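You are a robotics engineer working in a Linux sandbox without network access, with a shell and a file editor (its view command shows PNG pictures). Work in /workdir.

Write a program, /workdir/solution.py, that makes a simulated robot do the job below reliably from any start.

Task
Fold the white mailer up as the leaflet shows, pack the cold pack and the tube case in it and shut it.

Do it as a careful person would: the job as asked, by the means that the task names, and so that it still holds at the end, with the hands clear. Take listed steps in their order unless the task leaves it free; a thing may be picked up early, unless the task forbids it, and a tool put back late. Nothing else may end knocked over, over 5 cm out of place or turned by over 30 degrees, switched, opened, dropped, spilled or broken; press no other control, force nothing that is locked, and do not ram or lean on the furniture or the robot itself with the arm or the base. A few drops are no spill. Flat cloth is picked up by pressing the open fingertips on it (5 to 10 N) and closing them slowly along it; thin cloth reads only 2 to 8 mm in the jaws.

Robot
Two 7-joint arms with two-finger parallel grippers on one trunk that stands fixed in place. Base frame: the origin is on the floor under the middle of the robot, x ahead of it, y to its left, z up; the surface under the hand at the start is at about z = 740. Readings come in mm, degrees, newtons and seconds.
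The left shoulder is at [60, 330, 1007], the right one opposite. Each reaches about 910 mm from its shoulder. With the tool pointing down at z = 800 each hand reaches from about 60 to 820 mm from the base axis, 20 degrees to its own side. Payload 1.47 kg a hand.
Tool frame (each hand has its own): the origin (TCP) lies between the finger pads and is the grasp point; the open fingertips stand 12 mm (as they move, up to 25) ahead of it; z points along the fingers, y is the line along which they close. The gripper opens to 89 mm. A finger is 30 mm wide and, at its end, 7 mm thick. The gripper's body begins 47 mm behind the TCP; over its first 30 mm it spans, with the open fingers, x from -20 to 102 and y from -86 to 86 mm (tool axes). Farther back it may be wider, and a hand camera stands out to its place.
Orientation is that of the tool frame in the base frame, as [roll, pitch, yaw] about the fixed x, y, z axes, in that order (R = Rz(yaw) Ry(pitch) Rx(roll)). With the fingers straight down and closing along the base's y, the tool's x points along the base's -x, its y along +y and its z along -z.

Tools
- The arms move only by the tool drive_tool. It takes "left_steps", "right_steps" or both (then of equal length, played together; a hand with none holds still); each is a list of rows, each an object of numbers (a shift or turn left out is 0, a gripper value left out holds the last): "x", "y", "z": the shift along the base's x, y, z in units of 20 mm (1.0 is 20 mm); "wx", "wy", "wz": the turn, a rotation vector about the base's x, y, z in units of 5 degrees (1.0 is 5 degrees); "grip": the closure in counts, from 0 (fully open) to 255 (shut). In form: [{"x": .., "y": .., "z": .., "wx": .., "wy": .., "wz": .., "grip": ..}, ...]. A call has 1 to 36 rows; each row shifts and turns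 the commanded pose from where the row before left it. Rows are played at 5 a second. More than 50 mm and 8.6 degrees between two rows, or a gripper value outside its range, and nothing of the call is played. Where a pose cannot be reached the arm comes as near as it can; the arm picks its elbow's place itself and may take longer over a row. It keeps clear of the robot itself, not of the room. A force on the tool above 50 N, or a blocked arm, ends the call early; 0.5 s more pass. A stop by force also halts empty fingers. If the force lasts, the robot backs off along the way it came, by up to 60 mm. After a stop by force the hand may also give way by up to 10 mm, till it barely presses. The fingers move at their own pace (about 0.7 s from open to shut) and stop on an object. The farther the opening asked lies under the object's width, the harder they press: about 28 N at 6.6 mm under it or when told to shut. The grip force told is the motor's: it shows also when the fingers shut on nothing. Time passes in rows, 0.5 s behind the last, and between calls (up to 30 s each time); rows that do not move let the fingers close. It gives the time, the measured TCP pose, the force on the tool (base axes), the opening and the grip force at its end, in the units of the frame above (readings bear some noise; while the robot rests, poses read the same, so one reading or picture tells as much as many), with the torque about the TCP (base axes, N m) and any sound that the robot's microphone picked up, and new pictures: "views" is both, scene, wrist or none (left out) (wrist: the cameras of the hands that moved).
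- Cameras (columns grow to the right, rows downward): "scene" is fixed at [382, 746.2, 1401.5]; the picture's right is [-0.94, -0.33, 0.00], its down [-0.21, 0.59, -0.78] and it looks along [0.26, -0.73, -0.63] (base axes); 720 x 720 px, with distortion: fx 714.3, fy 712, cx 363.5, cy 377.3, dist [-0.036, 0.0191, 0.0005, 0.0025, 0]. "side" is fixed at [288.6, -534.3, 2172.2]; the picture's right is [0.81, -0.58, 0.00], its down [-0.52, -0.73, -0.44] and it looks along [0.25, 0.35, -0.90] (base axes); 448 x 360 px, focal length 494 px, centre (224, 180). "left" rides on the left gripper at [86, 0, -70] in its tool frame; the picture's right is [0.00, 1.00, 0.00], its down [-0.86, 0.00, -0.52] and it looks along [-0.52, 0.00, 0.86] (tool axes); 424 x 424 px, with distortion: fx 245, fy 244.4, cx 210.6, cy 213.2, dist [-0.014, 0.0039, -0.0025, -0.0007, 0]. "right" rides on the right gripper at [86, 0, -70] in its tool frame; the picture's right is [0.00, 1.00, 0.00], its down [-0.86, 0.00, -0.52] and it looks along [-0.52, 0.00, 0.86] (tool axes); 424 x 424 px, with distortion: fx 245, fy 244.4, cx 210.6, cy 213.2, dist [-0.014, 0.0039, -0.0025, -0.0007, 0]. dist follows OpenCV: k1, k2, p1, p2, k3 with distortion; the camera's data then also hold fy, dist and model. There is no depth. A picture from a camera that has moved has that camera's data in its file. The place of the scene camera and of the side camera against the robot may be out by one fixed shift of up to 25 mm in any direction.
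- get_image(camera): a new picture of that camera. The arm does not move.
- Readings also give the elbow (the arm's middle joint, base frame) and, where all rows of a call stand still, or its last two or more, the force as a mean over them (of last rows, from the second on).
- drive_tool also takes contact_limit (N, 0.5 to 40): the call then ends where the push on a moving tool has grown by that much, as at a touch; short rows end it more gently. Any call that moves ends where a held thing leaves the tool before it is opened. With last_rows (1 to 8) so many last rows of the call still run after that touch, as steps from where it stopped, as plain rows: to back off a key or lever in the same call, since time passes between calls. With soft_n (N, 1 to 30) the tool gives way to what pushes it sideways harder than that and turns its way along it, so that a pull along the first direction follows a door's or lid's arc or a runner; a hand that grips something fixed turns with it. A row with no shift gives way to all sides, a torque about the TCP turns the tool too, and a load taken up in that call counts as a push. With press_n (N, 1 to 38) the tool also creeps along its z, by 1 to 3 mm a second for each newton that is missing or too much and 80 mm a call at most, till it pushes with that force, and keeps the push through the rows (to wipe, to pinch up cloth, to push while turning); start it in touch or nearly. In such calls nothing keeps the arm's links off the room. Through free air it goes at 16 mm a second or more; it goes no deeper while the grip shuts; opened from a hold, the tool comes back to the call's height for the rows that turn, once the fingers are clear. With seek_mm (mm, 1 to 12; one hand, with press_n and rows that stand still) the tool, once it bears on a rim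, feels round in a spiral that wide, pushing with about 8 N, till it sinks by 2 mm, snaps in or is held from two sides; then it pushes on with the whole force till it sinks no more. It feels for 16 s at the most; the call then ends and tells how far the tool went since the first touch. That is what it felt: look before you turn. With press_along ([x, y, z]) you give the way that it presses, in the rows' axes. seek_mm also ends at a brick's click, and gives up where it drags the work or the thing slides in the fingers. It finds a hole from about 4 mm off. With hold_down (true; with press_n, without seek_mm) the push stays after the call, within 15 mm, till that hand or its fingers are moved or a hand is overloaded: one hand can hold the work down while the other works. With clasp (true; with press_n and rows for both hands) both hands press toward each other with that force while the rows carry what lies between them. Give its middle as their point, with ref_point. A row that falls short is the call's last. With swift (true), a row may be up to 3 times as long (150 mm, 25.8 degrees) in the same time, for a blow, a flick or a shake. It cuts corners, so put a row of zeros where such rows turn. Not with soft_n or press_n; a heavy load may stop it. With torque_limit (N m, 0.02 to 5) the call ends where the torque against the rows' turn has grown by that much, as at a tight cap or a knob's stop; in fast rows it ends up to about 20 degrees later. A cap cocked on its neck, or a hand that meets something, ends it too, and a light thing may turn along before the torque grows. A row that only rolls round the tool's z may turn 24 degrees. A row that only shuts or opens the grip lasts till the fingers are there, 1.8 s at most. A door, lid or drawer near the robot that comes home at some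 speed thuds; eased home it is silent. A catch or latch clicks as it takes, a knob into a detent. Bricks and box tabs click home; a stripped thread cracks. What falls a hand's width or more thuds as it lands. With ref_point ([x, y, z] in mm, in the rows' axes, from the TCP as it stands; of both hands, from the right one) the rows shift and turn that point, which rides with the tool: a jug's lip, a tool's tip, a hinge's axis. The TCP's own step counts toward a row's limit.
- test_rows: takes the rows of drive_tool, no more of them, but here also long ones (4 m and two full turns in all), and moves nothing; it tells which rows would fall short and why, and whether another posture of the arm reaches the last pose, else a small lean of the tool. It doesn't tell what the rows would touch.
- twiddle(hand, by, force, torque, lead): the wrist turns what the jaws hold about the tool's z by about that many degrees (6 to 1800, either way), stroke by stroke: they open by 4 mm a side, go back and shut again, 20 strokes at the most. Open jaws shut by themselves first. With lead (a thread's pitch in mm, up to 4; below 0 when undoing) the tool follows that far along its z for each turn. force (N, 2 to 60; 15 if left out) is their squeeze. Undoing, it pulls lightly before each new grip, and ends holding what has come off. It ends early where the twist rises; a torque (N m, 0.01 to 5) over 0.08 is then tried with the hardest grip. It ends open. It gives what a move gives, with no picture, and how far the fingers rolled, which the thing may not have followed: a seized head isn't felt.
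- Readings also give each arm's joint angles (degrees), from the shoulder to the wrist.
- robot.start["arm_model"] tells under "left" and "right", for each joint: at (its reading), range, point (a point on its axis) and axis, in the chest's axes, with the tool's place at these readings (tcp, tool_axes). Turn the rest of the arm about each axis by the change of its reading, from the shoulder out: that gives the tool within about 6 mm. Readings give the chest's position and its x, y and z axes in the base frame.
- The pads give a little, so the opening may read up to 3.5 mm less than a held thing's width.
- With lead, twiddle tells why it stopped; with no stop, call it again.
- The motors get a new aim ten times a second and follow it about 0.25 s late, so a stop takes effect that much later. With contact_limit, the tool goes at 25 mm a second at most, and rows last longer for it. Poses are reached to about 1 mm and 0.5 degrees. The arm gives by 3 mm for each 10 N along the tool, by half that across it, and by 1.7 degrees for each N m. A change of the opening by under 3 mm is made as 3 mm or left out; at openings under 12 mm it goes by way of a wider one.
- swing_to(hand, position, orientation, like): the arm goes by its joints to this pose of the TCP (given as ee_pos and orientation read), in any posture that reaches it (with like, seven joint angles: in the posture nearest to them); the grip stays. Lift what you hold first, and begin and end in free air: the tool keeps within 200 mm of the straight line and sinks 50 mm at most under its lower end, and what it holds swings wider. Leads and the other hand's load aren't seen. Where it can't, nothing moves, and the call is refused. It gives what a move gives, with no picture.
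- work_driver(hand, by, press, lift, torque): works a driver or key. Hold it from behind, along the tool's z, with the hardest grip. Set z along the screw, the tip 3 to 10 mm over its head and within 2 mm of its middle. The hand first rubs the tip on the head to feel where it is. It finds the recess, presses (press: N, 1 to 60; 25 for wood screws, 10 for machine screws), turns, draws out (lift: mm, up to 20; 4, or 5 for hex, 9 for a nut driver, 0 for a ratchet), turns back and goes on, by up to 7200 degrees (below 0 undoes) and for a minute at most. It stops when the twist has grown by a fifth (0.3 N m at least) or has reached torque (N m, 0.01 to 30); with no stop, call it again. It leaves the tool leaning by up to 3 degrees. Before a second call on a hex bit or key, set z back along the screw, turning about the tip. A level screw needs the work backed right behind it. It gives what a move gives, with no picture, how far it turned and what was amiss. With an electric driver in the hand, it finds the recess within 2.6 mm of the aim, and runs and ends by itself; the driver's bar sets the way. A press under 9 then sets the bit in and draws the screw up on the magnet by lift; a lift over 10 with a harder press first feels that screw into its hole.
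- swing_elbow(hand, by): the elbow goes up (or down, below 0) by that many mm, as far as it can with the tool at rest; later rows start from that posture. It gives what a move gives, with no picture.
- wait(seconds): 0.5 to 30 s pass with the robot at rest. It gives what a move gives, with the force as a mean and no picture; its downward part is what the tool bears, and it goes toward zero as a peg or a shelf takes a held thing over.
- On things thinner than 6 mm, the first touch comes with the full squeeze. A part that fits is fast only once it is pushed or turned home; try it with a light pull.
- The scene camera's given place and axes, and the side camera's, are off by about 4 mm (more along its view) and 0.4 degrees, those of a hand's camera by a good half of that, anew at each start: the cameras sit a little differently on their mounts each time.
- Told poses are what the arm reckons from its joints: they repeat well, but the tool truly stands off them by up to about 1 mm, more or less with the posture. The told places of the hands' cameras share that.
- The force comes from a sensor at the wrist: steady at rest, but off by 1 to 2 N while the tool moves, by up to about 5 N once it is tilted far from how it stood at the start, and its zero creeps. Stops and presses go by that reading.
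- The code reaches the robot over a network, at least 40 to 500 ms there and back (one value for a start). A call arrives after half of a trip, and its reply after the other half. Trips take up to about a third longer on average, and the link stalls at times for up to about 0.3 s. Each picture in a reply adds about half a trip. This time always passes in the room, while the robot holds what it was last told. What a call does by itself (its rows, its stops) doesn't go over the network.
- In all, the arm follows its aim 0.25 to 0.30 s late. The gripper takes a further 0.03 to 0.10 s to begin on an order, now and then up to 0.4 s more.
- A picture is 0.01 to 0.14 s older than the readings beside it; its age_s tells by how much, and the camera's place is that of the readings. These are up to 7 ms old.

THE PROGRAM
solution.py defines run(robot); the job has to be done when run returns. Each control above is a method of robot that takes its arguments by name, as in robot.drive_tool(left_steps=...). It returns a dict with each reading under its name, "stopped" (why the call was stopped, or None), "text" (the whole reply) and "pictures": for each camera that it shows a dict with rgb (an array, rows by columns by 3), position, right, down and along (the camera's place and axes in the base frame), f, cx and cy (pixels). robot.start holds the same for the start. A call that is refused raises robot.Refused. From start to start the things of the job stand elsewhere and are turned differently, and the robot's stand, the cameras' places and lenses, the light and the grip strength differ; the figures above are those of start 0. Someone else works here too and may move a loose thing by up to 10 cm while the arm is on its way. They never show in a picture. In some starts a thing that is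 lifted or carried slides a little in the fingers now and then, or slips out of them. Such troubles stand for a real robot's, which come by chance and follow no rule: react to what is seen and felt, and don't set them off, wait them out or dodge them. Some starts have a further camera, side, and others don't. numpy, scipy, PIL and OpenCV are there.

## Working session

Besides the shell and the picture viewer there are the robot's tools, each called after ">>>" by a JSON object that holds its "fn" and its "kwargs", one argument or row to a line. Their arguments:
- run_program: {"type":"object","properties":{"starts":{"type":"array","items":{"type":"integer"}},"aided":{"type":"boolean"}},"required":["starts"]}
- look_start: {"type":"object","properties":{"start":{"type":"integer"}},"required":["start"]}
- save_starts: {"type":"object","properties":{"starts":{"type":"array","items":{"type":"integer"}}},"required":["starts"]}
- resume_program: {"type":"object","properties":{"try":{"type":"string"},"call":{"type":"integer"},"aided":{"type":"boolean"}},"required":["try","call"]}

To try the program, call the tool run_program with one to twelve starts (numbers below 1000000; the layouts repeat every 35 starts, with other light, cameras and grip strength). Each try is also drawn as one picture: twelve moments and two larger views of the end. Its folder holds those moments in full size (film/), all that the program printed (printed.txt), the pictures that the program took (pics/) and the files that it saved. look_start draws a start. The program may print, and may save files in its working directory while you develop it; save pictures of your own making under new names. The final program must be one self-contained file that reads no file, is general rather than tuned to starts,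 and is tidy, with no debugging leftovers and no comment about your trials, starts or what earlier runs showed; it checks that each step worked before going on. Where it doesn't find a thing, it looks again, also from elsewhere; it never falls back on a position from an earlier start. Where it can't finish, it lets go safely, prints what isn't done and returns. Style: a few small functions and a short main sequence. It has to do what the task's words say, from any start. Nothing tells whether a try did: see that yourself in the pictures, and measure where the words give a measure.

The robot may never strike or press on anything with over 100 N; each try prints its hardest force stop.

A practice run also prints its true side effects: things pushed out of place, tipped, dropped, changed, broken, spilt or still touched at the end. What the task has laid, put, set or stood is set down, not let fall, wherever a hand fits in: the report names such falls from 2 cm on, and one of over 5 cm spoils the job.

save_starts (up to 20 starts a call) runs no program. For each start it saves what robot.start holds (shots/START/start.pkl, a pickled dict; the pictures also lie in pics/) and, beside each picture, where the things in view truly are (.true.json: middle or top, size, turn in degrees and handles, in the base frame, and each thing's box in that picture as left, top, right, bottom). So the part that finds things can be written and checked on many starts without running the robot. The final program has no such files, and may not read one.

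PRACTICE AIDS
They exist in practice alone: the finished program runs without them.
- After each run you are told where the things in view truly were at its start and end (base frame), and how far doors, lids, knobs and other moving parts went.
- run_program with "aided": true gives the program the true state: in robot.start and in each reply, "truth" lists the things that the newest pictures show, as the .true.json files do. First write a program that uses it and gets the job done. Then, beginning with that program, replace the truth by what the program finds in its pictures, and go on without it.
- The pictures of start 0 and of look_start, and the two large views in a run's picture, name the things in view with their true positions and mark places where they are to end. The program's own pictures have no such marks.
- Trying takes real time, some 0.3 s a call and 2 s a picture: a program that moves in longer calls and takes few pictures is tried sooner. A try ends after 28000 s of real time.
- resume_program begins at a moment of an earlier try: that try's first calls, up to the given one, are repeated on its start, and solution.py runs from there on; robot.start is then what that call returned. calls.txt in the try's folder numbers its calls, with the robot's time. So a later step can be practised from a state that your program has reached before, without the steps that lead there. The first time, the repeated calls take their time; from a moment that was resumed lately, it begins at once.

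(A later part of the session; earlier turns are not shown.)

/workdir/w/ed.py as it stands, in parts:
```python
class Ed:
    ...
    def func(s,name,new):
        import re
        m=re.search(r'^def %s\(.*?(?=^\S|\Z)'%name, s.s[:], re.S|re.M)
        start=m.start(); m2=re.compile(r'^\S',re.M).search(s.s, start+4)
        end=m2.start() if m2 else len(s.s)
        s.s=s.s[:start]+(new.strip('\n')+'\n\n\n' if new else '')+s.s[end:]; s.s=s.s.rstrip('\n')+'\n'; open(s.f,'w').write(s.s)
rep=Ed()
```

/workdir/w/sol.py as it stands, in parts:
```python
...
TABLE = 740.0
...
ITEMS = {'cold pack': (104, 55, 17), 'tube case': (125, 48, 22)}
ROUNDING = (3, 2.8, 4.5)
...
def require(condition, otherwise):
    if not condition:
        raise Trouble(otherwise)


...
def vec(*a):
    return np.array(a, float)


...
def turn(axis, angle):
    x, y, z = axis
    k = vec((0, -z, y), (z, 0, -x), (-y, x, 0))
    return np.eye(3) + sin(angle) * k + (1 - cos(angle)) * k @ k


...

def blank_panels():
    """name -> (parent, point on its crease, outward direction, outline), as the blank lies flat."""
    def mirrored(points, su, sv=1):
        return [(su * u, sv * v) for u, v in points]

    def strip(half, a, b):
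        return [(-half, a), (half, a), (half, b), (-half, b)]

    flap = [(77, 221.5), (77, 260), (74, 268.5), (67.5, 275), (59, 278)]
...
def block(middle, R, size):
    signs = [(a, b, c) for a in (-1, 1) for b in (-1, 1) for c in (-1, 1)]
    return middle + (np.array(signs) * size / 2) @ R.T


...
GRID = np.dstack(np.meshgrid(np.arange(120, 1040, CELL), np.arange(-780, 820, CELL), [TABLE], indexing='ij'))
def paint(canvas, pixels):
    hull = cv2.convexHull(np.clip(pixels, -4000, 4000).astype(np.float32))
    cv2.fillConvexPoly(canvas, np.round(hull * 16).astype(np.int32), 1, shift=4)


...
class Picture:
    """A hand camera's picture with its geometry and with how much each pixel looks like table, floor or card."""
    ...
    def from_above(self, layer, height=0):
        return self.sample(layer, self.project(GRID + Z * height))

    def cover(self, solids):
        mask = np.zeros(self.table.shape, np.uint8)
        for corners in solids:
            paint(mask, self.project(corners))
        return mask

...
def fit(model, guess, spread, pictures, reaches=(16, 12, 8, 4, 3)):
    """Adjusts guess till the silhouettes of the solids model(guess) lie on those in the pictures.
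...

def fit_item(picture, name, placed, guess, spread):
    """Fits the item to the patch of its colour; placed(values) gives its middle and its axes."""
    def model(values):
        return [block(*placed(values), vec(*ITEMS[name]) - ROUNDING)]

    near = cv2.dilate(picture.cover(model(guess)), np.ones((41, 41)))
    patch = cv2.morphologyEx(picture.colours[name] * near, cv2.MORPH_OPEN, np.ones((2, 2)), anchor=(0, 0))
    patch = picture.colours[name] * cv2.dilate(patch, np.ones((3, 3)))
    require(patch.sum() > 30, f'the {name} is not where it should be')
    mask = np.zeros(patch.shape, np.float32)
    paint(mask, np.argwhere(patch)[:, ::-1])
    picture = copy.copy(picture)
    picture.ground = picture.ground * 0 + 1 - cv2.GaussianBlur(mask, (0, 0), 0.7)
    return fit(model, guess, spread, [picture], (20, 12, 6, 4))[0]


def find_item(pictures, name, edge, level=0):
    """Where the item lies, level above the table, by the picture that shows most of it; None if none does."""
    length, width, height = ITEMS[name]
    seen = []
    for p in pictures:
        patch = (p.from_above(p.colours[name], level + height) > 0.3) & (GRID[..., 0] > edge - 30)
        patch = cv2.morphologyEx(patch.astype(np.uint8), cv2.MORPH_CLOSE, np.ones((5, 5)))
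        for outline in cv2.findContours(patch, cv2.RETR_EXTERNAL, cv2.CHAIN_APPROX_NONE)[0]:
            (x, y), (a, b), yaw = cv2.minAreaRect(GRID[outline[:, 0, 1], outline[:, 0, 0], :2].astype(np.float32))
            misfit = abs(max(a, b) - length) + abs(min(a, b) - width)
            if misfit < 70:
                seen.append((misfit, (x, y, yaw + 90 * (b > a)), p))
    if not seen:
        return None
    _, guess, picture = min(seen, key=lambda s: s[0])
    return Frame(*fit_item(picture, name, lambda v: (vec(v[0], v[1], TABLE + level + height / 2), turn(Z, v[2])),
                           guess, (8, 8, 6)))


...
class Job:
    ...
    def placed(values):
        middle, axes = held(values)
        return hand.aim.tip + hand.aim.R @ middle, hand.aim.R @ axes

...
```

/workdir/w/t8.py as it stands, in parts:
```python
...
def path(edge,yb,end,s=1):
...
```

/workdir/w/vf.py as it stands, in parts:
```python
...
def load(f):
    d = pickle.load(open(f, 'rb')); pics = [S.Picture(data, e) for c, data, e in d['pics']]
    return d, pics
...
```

```bash
cd /workdir; python3 - <<'E'
import cv2,numpy as np
F=['084_start6/pics/394','084_start0/pics/385','084_start16/pics/361','084_start17/pics/429']
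T=[cv2.resize(cv2.imread(f'runs/{f}_scene.png')[180:480,190:490],(500,500),interpolation=cv2.INTER_CUBIC) for f in F]
cv2.imwrite('w/m.png',np.vstack([np.hstack(T[:2]),np.hstack(T[2:])]))
E
sed -n '/^DROP tube/,$p' runs/084_start6/log.txt | grep "^   #\|TROUBLE" | sed -n 10,36p | cut -c1-200
```

```text
   #363 swing t747 l [ 552  300 1082] F[ 0.5  0.3 -0.8] w9.9 g0 J[  4 -13   0 118  -1  54   5] 
   #364 drive t749 l [ 552  300 1082] F[ 0.8  0.3 -0.7] w0.0 g22 J[  4 -13   0 118  -1  54   5] r [ 552 -300 1083] F[-0.5 -0.1 -0.1] w0.0 g20 J[  4 -13   0 118  -2  55   5] 
   #367 drive t753 l [ 513  156 1032] F[ 0.6  0.2 -0.6] w0.0 g23 J[  4  -3   7 113  24  68  93] r [ 513 -152 1032] F[-0.6  0.   0. ] w0.0 g21 J[  5  -3   7 113  24  67  94] 
   #370 drive t754 l [ 514  155 1032] F[ 0.4  0.3 -0.3] w0.0 g23 J[  4  -3   7 113  24  68  93] r [ 514 -152 1033] F[-0.8  0.  -0.3] w0.0 g21 J[  5  -3   7 112  24  68  93] 
   #373 drive t758 r [642   4 974] F[-0.6 -0.1 -0.2] w88.8 g0 J[ 24  39   9  62  -6  75 120] 
   #375 drive t760 r [ 514 -151 1032] F[-0.9 -0.2 -0.3] w0.0 g22 J[  4  -3   8 113  24  67  93] 
   #376 drive t765 r [676 -11 835] F[-0.6  0.  -0.2] w0.0 g23 J[ 20  56  14  56 -12  70  30] 
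   #377 drive t768 r [676 -12 786] F[-0.5 -0.1 -0.3] w0.0 g23 J[ 20  59  13  58 -12  64  30] 
   #378 drive t770 r [677 -11 786] F[-2.4 -1.1  6.2] w0.0 g23 J[ 20  59  13  58 -12  64  30] 
   #379 drive t773 r [742  -9 789] F[-1.6 -0.8  5.4] w0.0 g23 J[ 18  60  12  60 -14  46  29] 
   #380 drive t774 r [741 -10 854] F[-0.5 -0.2 -0.1] w0.0 g23 J[ 18  55  13  58 -13  53  28] 
   #381 drive t776 r [737 -11 960] F[-0.6  0.2 -1.2] w0.0 g23 J[ 17  42  14  66 -12  50  28] 
   #382 drive t779 l [ 514  156 1032] F[ 1.   0.8 -0.3] w0.0 g22 J[  4  -3   7 113  24  68  93] r [ 514 -152 1031] F[-0.3  0.  -0.1] w0.0 g23 J[  7  -3   5 113  24  67  93] 
   #385 swing t782 r [736  -9 952] F[-0.6 -0.2 -0.3] w0.0 g23 J[ 26  43   0  66   0  50 108] 
   #386 drive t784 r [738  -8 874] F[-0.6 -0.2 -0.3] w88.8 g0 J[ 26  52  -1  60   1  52 108] 
   #388 drive t786 r [734 -10 799] F[-0.5 -0.1 -0.5] w88.8 g0 J[ 26  59  -1  58   1  50 108] 
   #390 drive t787 r [735  -9 796] F[-0.4  0.  -0.1] w71.6 g0 J[ 26  60  -1  57   1  50 108] 
   #391 drive t789 r [740  -7 770] F[-0.6 -0.3 -0.2] w71.6 g0 J[ 26  64  -1  54   1  50 108] 
   #392 drive t791 r [740  -7 770] F[-0.7 -0.2  0.1] w50.5 g27 J[ 26  64  -1  54   1  49 108] 
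TROUBLE Trouble('the tube case is not in the jaws')
   #393 wait t792 l [ 514  156 1032] F[ 0.6  0.2 -0.5] w0.0 g23 J[  4  -3   7 113  24  68  93] r [740  -7 770] F[-0.6 -0.2  0.2] w50.5 g27 J[ 26  64  -1  54   1  49 108] 
   #394 drive t794 l [ 514  156 1032] F[ 0.7  0.  -0.5] w9.9 g0 J[  4  -3   7 113  24  68  93] 
   #395 drive t795 l [ 513  182 1097] F[ 0.6  0.6 -0.5] w9.9 g0 J[  2  -4   5 104  23  79  93] 
   #396 drive t796 l [ 513  182 1097] F[ 0.6  0.6 -0.5] w9.9 g0 J[  2  -4   5 104  23  79  93] 
   #397 drive t798 r [740  -7 770] F[-0.7 -0.1 -0.2] w60.4 g0 J[ 26  64  -1  54   1  50 108] 
   #398 drive t800 r [726 -14 838] F[-0.4  0.   0. ] w60.4 g0 J[ 26  54  -1  62   1  52 107] 
   #399 drive t802 r [ 726  -13 1005] F[-0.6 -0.1 -0.3] w60.4 g0 J[ 26  61  -1  20   0  86 108] 
```

View /workdir/w/m.png

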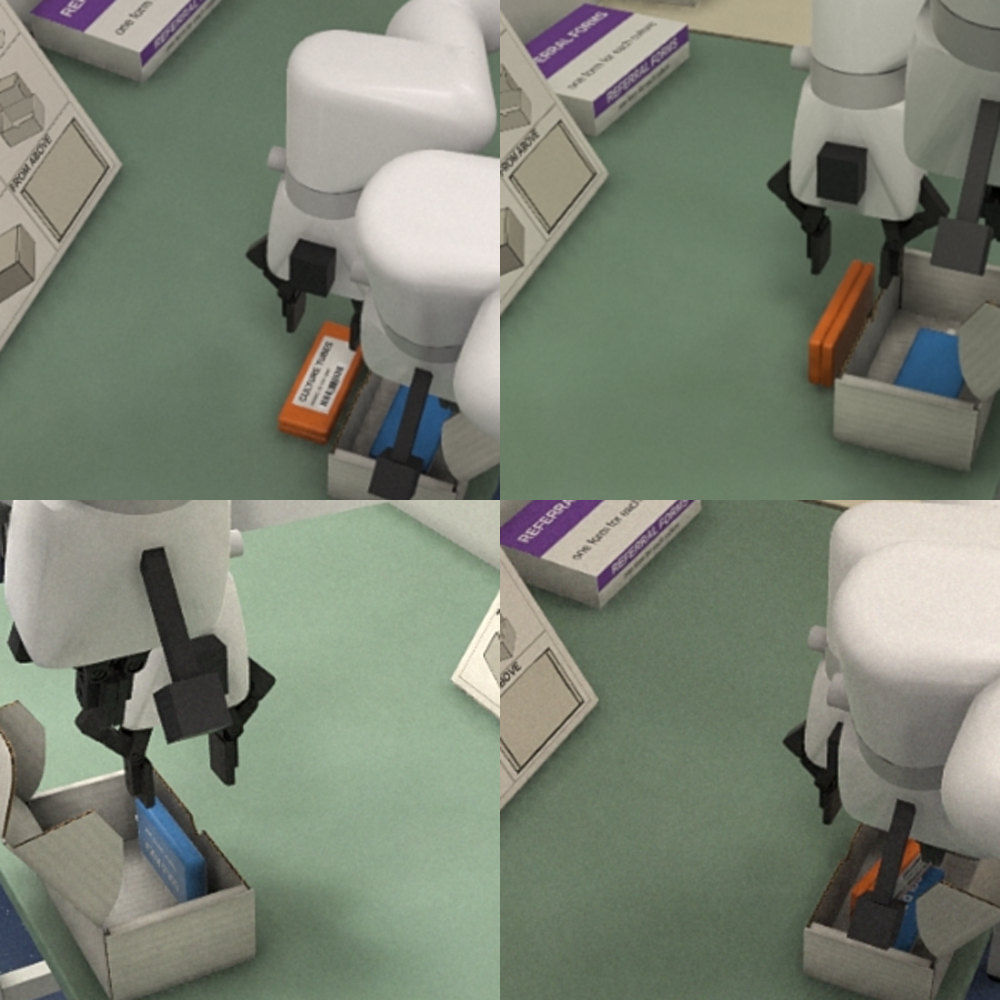

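```bash
cd /workdir; cp w/sol.py w/sol_v8.py; cp w/sol_v7.py solution.py; cat w/ed.py; cd w; python3 - <<'E'
from ed import rep
rep('''def blank_panels():''','''class Item(Frame):
    """Where an item lies, level above the table, and its size as it lies there: flat or on edge."""

    def __init__(self, name, size, level, x, y, yaw):
        super().__init__(x, y, yaw)
        self.name, self.size, self.level = name, vec(*size), level
        self.length, self.width, self.height = size
        self.flat = self.width > self.height


def blank_panels():''')
rep.func('fit_item','''def fit_item(picture, item, placed, guess, spread):
    """Fits the item to the patch of its colour; placed(values) gives its middle and its axes.

    Returns the values and how well the item then covers the patch.
    """
    def model(values):
        return [block(*placed(values), item.size - ROUNDING)]

    colour, near = picture.colours[item.name], cv2.dilate(picture.cover(model(guess)), np.ones((41, 41)))
    patch = cv2.morphologyEx(colour * near, cv2.MORPH_OPEN, np.ones((2, 2)), anchor=(0, 0))
    patch = colour * cv2.dilate(patch, np.ones((3, 3)))
    require(patch.sum() > 30, f'the {item.name} is not where it should be')
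    mask = np.zeros(patch.shape, np.float32)
    paint(mask, np.argwhere(patch)[:, ::-1])
    picture = copy.copy(picture)
    picture.ground = picture.ground * 0 + 1 - cv2.GaussianBlur(mask, (0, 0), 0.7)
    values = fit(model, guess, spread, [picture], (20, 12, 6, 4))[0]
    both = (mask + picture.cover(model(values)))[np.isfinite(picture.ground)]
    return values, (both > 1).sum() / (both > 0).sum()
''')
rep.func('find_item','''def find_lying(pictures, name, edge, level, size):
    """The item with this size as it lies, by the picture that shows most of it, and how well it fits."""
    length, width, height = size
    seen = []
    for p in pictures:
        patch = (p.from_above(p.colours[name], level + height) > 0.3) & (GRID[..., 0] > edge - 30)
        patch = cv2.morphologyEx(patch.astype(np.uint8), cv2.MORPH_CLOSE, np.ones((5, 5)))
        for outline in cv2.findContours(patch, cv2.RETR_EXTERNAL, cv2.CHAIN_APPROX_NONE)[0]:
            (x, y), (a, b), yaw = cv2.minAreaRect(GRID[outline[:, 0, 1], outline[:, 0, 0], :2].astype(np.float32))
            misfit = abs(max(a, b) - length) + abs(min(a, b) - width)
            if misfit < 70:
                seen.append((misfit, (x, y, yaw + 90 * (b > a)), p))
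    if not seen:
        return None, 0
    _, guess, picture = min(seen, key=lambda s: s[0])
    values, overlap = fit_item(picture, Item(name, size, level, *guess),
                               lambda v: (vec(*v[:2], TABLE + level + height / 2), turn(Z, v[2])), guess, (8, 8, 6))
    return Item(name, size, level, *values), overlap


def find_item(pictures, name, edge, level=0):
    """Where and how the item lies, level above the table; None if no picture shows it."""
    length, width, height = ITEMS[name]
    flat, flat_fit = find_lying(pictures, name, edge, level, (length, width, height))
    on_edge, edge_fit = find_lying(pictures, name, edge, level, (length, height, width))
    return on_edge if edge_fit > max(flat_fit + 0.05, 0.7) else flat
''')
E
cat > /workdir/w/evi.py <<'E'
import sys,glob,pickle,numpy as np
sys.path.insert(0,'/workdir/w'); import sol
from multiprocessing import Pool
def one(f):
    d=pickle.load(open(f,'rb')); t=d['truth']
    try: P=[sol.Picture(r[1],r[2]) for r in d['pics']]
    except Exception as e: return None
    L,W,H=sol.ITEMS[d['name']]; out=[]
    for size in ((L,W,H),(L,H,W)):
        try: out.append(sol.find_lying(P,d['name'],d['edge'],d['level'],size))
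        except sol.Trouble as e: out.append((None,-1))
    return f,d['name'],d['level'],t and (t['centre'],t['yaw'],t['tilt']),[(i and np.round([i.x,i.y,i.yaw]).tolist(),round(float(o),2)) for i,o in out],round(P[0].position[2]-740)
if __name__=='__main__':
    F=[f for r in sys.argv[1:] for f in sorted(glob.glob(f'/workdir/runs/{r}*/item*.pkl'))]
    R=[r for r in Pool(4).map(one,F) if r]
    pickle.dump(R,open('/workdir/w/evi.pkl','wb'))
    flat=[r for r in R if r[3] and r[3][2] in (0,180) and r[4][0][0]]
    d=np.array([r[4][1][1]-r[4][0][1] for r in flat]); print(len(R),len(flat),np.percentile(d,[0,50,90,99,100]), np.percentile([r[4][0][1] for r in flat],[0,1,10,50]))
    for r in R:
        if r[3] and 10<r[3][2]<170 or r[4][1][1]>r[4][0][1]-0.08 and r[4][1][0] or r[4][1][1]<0: print(r[0][14:],*r[1:])
E
cd /workdir; ls runs/*/item*.pkl | cut -d/ -f2 | cut -c1-3 | uniq -c | tr '\n' ' '; nproc; time python3 w/evi.py 06 07 08
```

```text
class Ed:
    def __init__(s, f='/workdir/w/sol.py'): s.f=f; s.s=open(f).read()
    def __call__(s,a,b,n=1):
        assert s.s.count(a)==n,(s.s.count(a),a)
        s.s=s.s.replace(a,b); open(s.f,'w').write(s.s)
    def func(s,name,new):
        import re
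        m=re.search(r'^def %s\(.*?(?=^\S|\Z)'%name, s.s[:], re.S|re.M)
        start=m.start(); m2=re.compile(r'^\S',re.M).search(s.s, start+4)
        end=m2.start() if m2 else len(s.s)
        s.s=s.s[:start]+(new.strip('\n')+'\n\n\n' if new else '')+s.s[end:]; s.s=s.s.rstrip('\n')+'\n'; open(s.f,'w').write(s.s)
rep=Ed()
      2 051       2 053       1 056       6 058       8 059      11 060      17 061      29 064      46 066      64 068     124 069       4 075     141 076       9 081      18 082       4 083     134 084 2
601 430 [-0.69   -0.53   -0.36   -0.2003 -0.11  ] [0.68 0.89 0.94 0.96]
076_start104/item299.pkl cold pack 3.0 ([571.0, 12.0, 767.0], 89.0, 90) [([561.0, 5.0, 89.0], 0.38), ([574.0, 6.0, 89.0], 0.88)] 304
076_start104/item312.pkl cold pack 0 ([633.0, 11.0, 767.0], 89.0, 90) [([614.0, 2.0, 89.0], 0.38), ([633.0, 3.0, 90.0], 0.92)] 204
076_start104/item314.pkl cold pack 0 ([633.0, 11.0, 767.0], 89.0, 90) [([623.0, 1.0, 89.0], 0.4), ([635.0, 6.0, 90.0], 0.94)] 204
076_start104/item316.pkl cold pack 0 ([633.0, 11.0, 767.0], 89.0, 90) [(None, 0.0), ([635.0, 6.0, 89.0], 0.93)] 128
076_start104/item336.pkl cold pack 3.0 ([633.0, 11.0, 767.0], 89.0, 90) [([630.0, 6.0, 89.0], 0.58), ([633.0, 8.0, 90.0], 0.96)] 304
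076_start104/item340.pkl cold pack 0 ([633.0, 11.0, 767.0], 89.0, 90) [([614.0, 3.0, 90.0], 0.38), ([633.0, 3.0, 90.0], 0.94)] 204
076_start104/item342.pkl cold pack 0 ([633.0, 11.0, 767.0], 89.0, 90) [([637.0, -0.0, 108.0], 0.41), ([635.0, 6.0, 90.0], 0.93)] 204
076_start104/item344.pkl cold pack 0 ([633.0, 11.0, 767.0], 89.0, 90) [([625.0, 5.0, 89.0], 0.41), ([635.0, 7.0, 89.0], 0.95)] 204
076_start104/item346.pkl cold pack 0 ([633.0, 11.0, 767.0], 89.0, 90) [(None, 0.0), ([635.0, 6.0, 89.0], 0.93)] 129
076_start104/item366.pkl cold pack 3.0 ([633.0, 11.0, 767.0], 89.0, 90) [([630.0, 7.0, 89.0], 0.58), ([633.0, 9.0, 90.0], 0.97)] 304
076_start104/item370.pkl cold pack 0 ([633.0, 11.0, 767.0], 89.0, 90) [([631.0, -3.0, 108.0], 0.38), ([634.0, 1.0, 91.0], 0.89)] 203
076_start104/item372.pkl cold pack 0 ([633.0, 11.0, 767.0], 89.0, 90) [([654.0, 5.0, 90.0], 0.46), ([635.0, 7.0, 89.0], 0.96)] 204
076_start104/item374.pkl cold pack 0 ([633.0, 11.0, 767.0], 89.0, 90) [([629.0, -3.0, 106.0], 0.39), ([633.0, 2.0, 90.0], 0.92)] 204
076_start104/item376.pkl cold pack 0 ([633.0, 11.0, 767.0], 89.0, 90) [([626.0, 5.0, 89.0], 0.44), ([635.0, 7.0, 89.0], 0.96)] 203
076_start104/item378.pkl cold pack 0 ([633.0, 11.0, 767.0], 89.0, 90) [(None, 0.0), ([634.0, 6.0, 89.0], 0.92)] 129
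076_start104/item398.pkl cold pack 3.0 ([633.0, 11.0, 767.0], 89.0, 90) [([630.0, 6.0, 89.0], 0.57), ([633.0, 8.0, 90.0], 0.96)] 305
076_start104/item402.pkl cold pack 0 ([633.0, 11.0, 767.0], 89.0, 90) [([645.0, 2.0, 89.0], 0.38), ([633.0, 3.0, 90.0], 0.93)] 204
076_start104/item404.pkl cold pack 0 ([633.0, 11.0, 767.0], 89.0, 90) [(None, 0.0), ([634.0, 5.0, 90.0], 0.94)] 128
076_start104/item424.pkl cold pack 3.0 ([633.0, 11.0, 767.0], 89.0, 90) [([630.0, 6.0, 89.0], 0.58), ([633.0, 8.0, 90.0], 0.96)] 303
076_start104/item428.pkl cold pack 0 ([633.0, 11.0, 767.0], 89.0, 90) [([614.0, 3.0, 89.0], 0.38), ([633.0, 3.0, 90.0], 0.93)] 204
076_start104/item430.pkl cold pack 0 ([633.0, 11.0, 767.0], 89.0, 90) [([623.0, 2.0, 89.0], 0.39), ([635.0, 6.0, 90.0], 0.93)] 204
076_start104/item432.pkl cold pack 0 ([633.0, 11.0, 767.0], 89.0, 90) [(None, 0.0), ([635.0, 5.0, 89.0], 0.94)] 128
076_start74/item299.pkl cold pack 3.0 ([555.0, 21.0, 767.0], -88.0, 90) [([556.0, 19.0, 110.0], 0.38), ([557.0, 24.0, 91.0], 0.96)] 303
076_start74/item312.pkl cold pack 0 ([638.0, 21.0, 767.0], -89.0, 90) [(None, 0.0), ([638.0, 24.0, 92.0], 0.94)] 204
076_start74/item332.pkl cold pack 3.0 ([638.0, 21.0, 767.0], -89.0, 90) [([634.0, 23.0, 91.0], 0.58), ([637.0, 24.0, 91.0], 0.95)] 304
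076_start74/item336.pkl cold pack 0 ([638.0, 21.0, 767.0], -89.0, 90) [([619.0, 23.0, 91.0], 0.37), ([638.0, 23.0, 91.0], 0.93)] 204
076_start74/item338.pkl cold pack 0 ([638.0, 21.0, 767.0], -89.0, 90) [([628.0, 21.0, 91.0], 0.38), ([640.0, 23.0, 92.0], 0.94)] 204
076_start74/item340.pkl cold pack 0 ([638.0, 21.0, 767.0], -89.0, 90) [(None, 0.0), ([639.0, 23.0, 92.0], 0.94)] 130
076_start74/item360.pkl cold pack 3.0 ([638.0, 21.0, 767.0], -89.0, 90) [([635.0, 23.0, 91.0], 0.58), ([638.0, 24.0, 91.0], 0.95)] 304
076_start74/item364.pkl cold pack 0 ([638.0, 21.0, 767.0], -89.0, 90) [([619.0, 22.0, 91.0], 0.37), ([638.0, 23.0, 91.0], 0.93)] 204
076_start74/item366.pkl cold pack 0 ([638.0, 21.0, 767.0], -89.0, 90) [([643.0, 19.0, 74.0], 0.4), ([639.0, 23.0, 91.0], 0.96)] 204
076_start74/item368.pkl cold pack 0 ([638.0, 21.0, 767.0], -89.0, 90) [([648.0, 23.0, 91.0], 0.4), ([638.0, 23.0, 91.0], 0.91)] 205
076_start74/item370.pkl cold pack 0 ([638.0, 21.0, 767.0], -89.0, 90) [(None, 0.0), ([639.0, 23.0, 91.0], 0.94)] 129
076_start74/item390.pkl cold pack 3.0 ([638.0, 21.0, 767.0], -89.0, 90) [([635.0, 23.0, 91.0], 0.57), ([637.0, 24.0, 91.0], 0.95)] 304
076_start74/item394.pkl cold pack 0 ([638.0, 21.0, 767.0], -89.0, 90) [(None, 0.0), ([638.0, 24.0, 92.0], 0.96)] 204
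076_start74/item414.pkl cold pack 3.0 ([638.0, 21.0, 767.0], -89.0, 90) [([635.0, 23.0, 91.0], 0.58), ([638.0, 24.0, 92.0], 0.94)] 304
076_start74/item418.pkl cold pack 0 ([638.0, 21.0, 767.0], -89.0, 90) [([619.0, 22.0, 91.0], 0.37), ([638.0, 23.0, 91.0], 0.93)] 203
076_start74/item420.pkl cold pack 0 ([638.0, 21.0, 767.0], -89.0, 90) [([643.0, 19.0, 74.0], 0.4), ([639.0, 24.0, 91.0], 0.96)] 204
076_start74/item422.pkl cold pack 0 ([638.0, 21.0, 767.0], -89.0, 90) [([647.0, 23.0, 91.0], 0.4), ([638.0, 23.0, 91.0], 0.91)] 204
076_start74/item424.pkl cold pack 0 ([638.0, 21.0, 767.0], -89.0, 90) [(None, 0.0), ([639.0, 24.0, 91.0], 0.94)] 129
076_start98/item395.pkl tube case 20.0 ([550.0, -20.0, 765.0], -89.0, 46) [([550.0, -20.0, 91.0], 0.92), ([559.0, -20.0, 91.0], 0.5)] 304
081_start104/item299.pkl cold pack 3.0 ([571.0, 12.0, 767.0], 89.0, 90) [([560.0, 6.0, 89.0], 0.37), ([573.0, 7.0, 89.0], 0.87)] 303
082_start74/item299.pkl cold pack 3.0 ([555.0, 21.0, 767.0], -88.0, 90) [([574.0, 24.0, 92.0], 0.35), ([556.0, 24.0, 92.0], 0.94)] 303
082_start74/item315.pkl cold pack 0 ([680.0, 13.0, 767.0], -133.0, 90) [([692.0, 3.0, 47.0], 0.36), ([683.0, 14.0, 48.0], 0.88)] 205
082_start74/item317.pkl cold pack 0 ([680.0, 13.0, 767.0], -133.0, 90) [(None, 0.0), ([683.0, 14.0, 47.0], 0.94)] 128
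082_start74/item337.pkl cold pack 3.0 ([680.0, 13.0, 767.0], -133.0, 90) [([691.0, 9.0, 56.0], 0.72), ([680.0, 15.0, 47.0], 0.97)] 304
082_start74/item341.pkl cold pack 0 ([680.0, 13.0, 767.0], -133.0, 90) [([692.0, 3.0, 47.0], 0.36), ([682.0, 13.0, 48.0], 0.91)] 206
082_start74/item343.pkl cold pack 0 ([680.0, 13.0, 767.0], -133.0, 90) [(None, 0.0), ([683.0, 13.0, 47.0], 0.94)] 129
082_start74/item363.pkl cold pack 3.0 ([680.0, 13.0, 767.0], -133.0, 90) [([691.0, 8.0, 56.0], 0.71), ([680.0, 15.0, 47.0], 0.97)] 304
082_start74/item367.pkl cold pack 0 ([680.0, 13.0, 767.0], -133.0, 90) [([693.0, 3.0, 47.0], 0.36), ([683.0, 14.0, 48.0], 0.89)] 206
082_start74/item369.pkl cold pack 0 ([680.0, 13.0, 767.0], -133.0, 90) [(None, 0.0), ([683.0, 13.0, 47.0], 0.94)] 130
082_start74/item389.pkl cold pack 3.0 ([680.0, 13.0, 767.0], -133.0, 90) [([691.0, 8.0, 56.0], 0.72), ([680.0, 15.0, 47.0], 0.96)] 302
082_start74/item393.pkl cold pack 0 ([680.0, 13.0, 767.0], -133.0, 90) [([692.0, 4.0, 47.0], 0.36), ([682.0, 13.0, 48.0], 0.92)] 206
082_start74/item395.pkl cold pack 0 ([680.0, 13.0, 767.0], -133.0, 90) [(None, 0.0), ([683.0, 14.0, 47.0], 0.95)] 131
082_start74/item415.pkl cold pack 3.0 ([680.0, 13.0, 767.0], -133.0, 90) [([691.0, 8.0, 56.0], 0.71), ([680.0, 15.0, 47.0], 0.96)] 303
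082_start74/item419.pkl cold pack 0 ([680.0, 13.0, 767.0], -133.0, 90) [([692.0, 4.0, 47.0], 0.36), ([682.0, 14.0, 48.0], 0.89)] 207
082_start74/item421.pkl cold pack 0 ([680.0, 13.0, 767.0], -133.0, 90) [(None, 0.0), ([683.0, 14.0, 47.0], 0.94)] 130
082_start74/item441.pkl cold pack 3.0 ([680.0, 13.0, 767.0], -133.0, 90) [([691.0, 8.0, 56.0], 0.72), ([680.0, 15.0, 47.0], 0.96)] 304
082_start74/item445.pkl cold pack 0 ([680.0, 13.0, 767.0], -133.0, 90) [([692.0, 3.0, 47.0], 0.36), ([682.0, 13.0, 48.0], 0.89)] 206
082_start74/item447.pkl cold pack 0 ([680.0, 13.0, 767.0], -133.0, 90) [(None, 0.0), ([683.0, 13.0, 47.0], 0.95)] 129
083_start74/item299.pkl cold pack 3.0 ([555.0, 21.0, 767.0], -88.0, 90) [([556.0, 19.0, 111.0], 0.39), ([556.0, 24.0, 91.0], 0.92)] 304
084_start0/item362.pkl tube case 20.0 ([610.0, -24.0, 764.0], 90.0, 90) [([600.0, -23.0, 89.0], 0.53), ([609.0, -24.0, 89.0], 0.92)] 305
084_start0/item377.pkl tube case 0 ([760.0, -23.0, 764.0], 90.0, 90) [([774.0, -22.0, 90.0], 0.83), ([762.0, -22.0, 90.0], 0.98)] 173
084_start0/item379.pkl tube case 0 ([760.0, -23.0, 764.0], 90.0, 90) [([772.0, -21.0, 90.0], 0.55), ([760.0, -21.0, 90.0], 0.95)] 186
084_start0/item381.pkl tube case 0 ([760.0, -23.0, 764.0], 90.0, 90) [(None, 0.0), ([760.0, -21.0, 89.0], 0.97)] 115
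084_start0/item401.pkl tube case 20.0 ([760.0, -23.0, 764.0], 90.0, 90) [([752.0, -23.0, 90.0], 0.79), ([747.0, -23.0, 90.0], 0.89)] 304
084_start0/item405.pkl tube case 0 ([760.0, -23.0, 764.0], 90.0, 90) [([774.0, 5.0, 89.0], 0.63), ([762.0, -22.0, 90.0], 0.97)] 174
084_start0/item407.pkl tube case 0 ([760.0, -23.0, 764.0], 90.0, 90) [([772.0, 5.0, 90.0], 0.49), ([760.0, -21.0, 90.0], 0.97)] 182
084_start0/item409.pkl tube case 0 ([760.0, -23.0, 764.0], 90.0, 90) [([760.0, -4.0, 90.0], 0.67), ([760.0, -20.0, 89.0], 0.97)] 111
084_start0/item432.pkl tube case 20.0 ([766.0, -24.0, 764.0], 86.0, 90) [([763.0, -24.0, 91.0], 0.79), ([753.0, -23.0, 85.0], 0.89)] 304
084_start0/item436.pkl tube case 0 ([766.0, -24.0, 764.0], 86.0, 90) [([781.0, -9.0, 85.0], 0.72), ([768.0, -22.0, 86.0], 0.97)] 170
084_start0/item438.pkl tube case 0 ([766.0, -24.0, 764.0], 86.0, 90) [(None, 0.0), ([767.0, -21.0, 85.0], 0.96)] 108
084_start0/item458.pkl tube case 20.0 ([766.0, -24.0, 764.0], 86.0, 90) [([759.0, -23.0, 86.0], 0.79), ([754.0, -23.0, 85.0], 0.89)] 303
084_start0/item462.pkl tube case 0 ([766.0, -24.0, 764.0], 86.0, 90) [([783.0, 5.0, 85.0], 0.61), ([768.0, -22.0, 86.0], 0.97)] 170
084_start0/item464.pkl tube case 0 ([766.0, -24.0, 764.0], 86.0, 90) [(None, 0.0), ([767.0, -21.0, 85.0], 0.96)] 106
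084_start16/item336.pkl cold pack 3.0 ([560.0, 21.0, 770.0], 89.0, 90) [([573.0, 14.0, 89.0], 0.33), ([560.0, 16.0, 89.0], 0.76)] 303
084_start16/item357.pkl cold pack 3.0 ([560.0, 21.0, 770.0], 89.0, 90) [([573.0, 14.0, 89.0], 0.33), ([560.0, 16.0, 88.0], 0.76)] 304
084_start16/item378.pkl cold pack 3.0 ([560.0, 21.0, 770.0], 89.0, 90) [([573.0, 14.0, 89.0], 0.33), ([560.0, 16.0, 89.0], 0.77)] 304
084_start16/item399.pkl cold pack 3.0 ([560.0, 21.0, 770.0], 89.0, 90) [([573.0, 14.0, 89.0], 0.33), ([560.0, 16.0, 89.0], 0.77)] 304
084_start17/item405.pkl tube case 20.0 ([532.0, -12.0, 784.0], 76.0, 90) [([524.0, -7.0, 88.0], 0.59), ([529.0, -10.0, 77.0], 0.8)] 304
real	0m16.545s
user	0m28.749s
sys	0m3.666s
```

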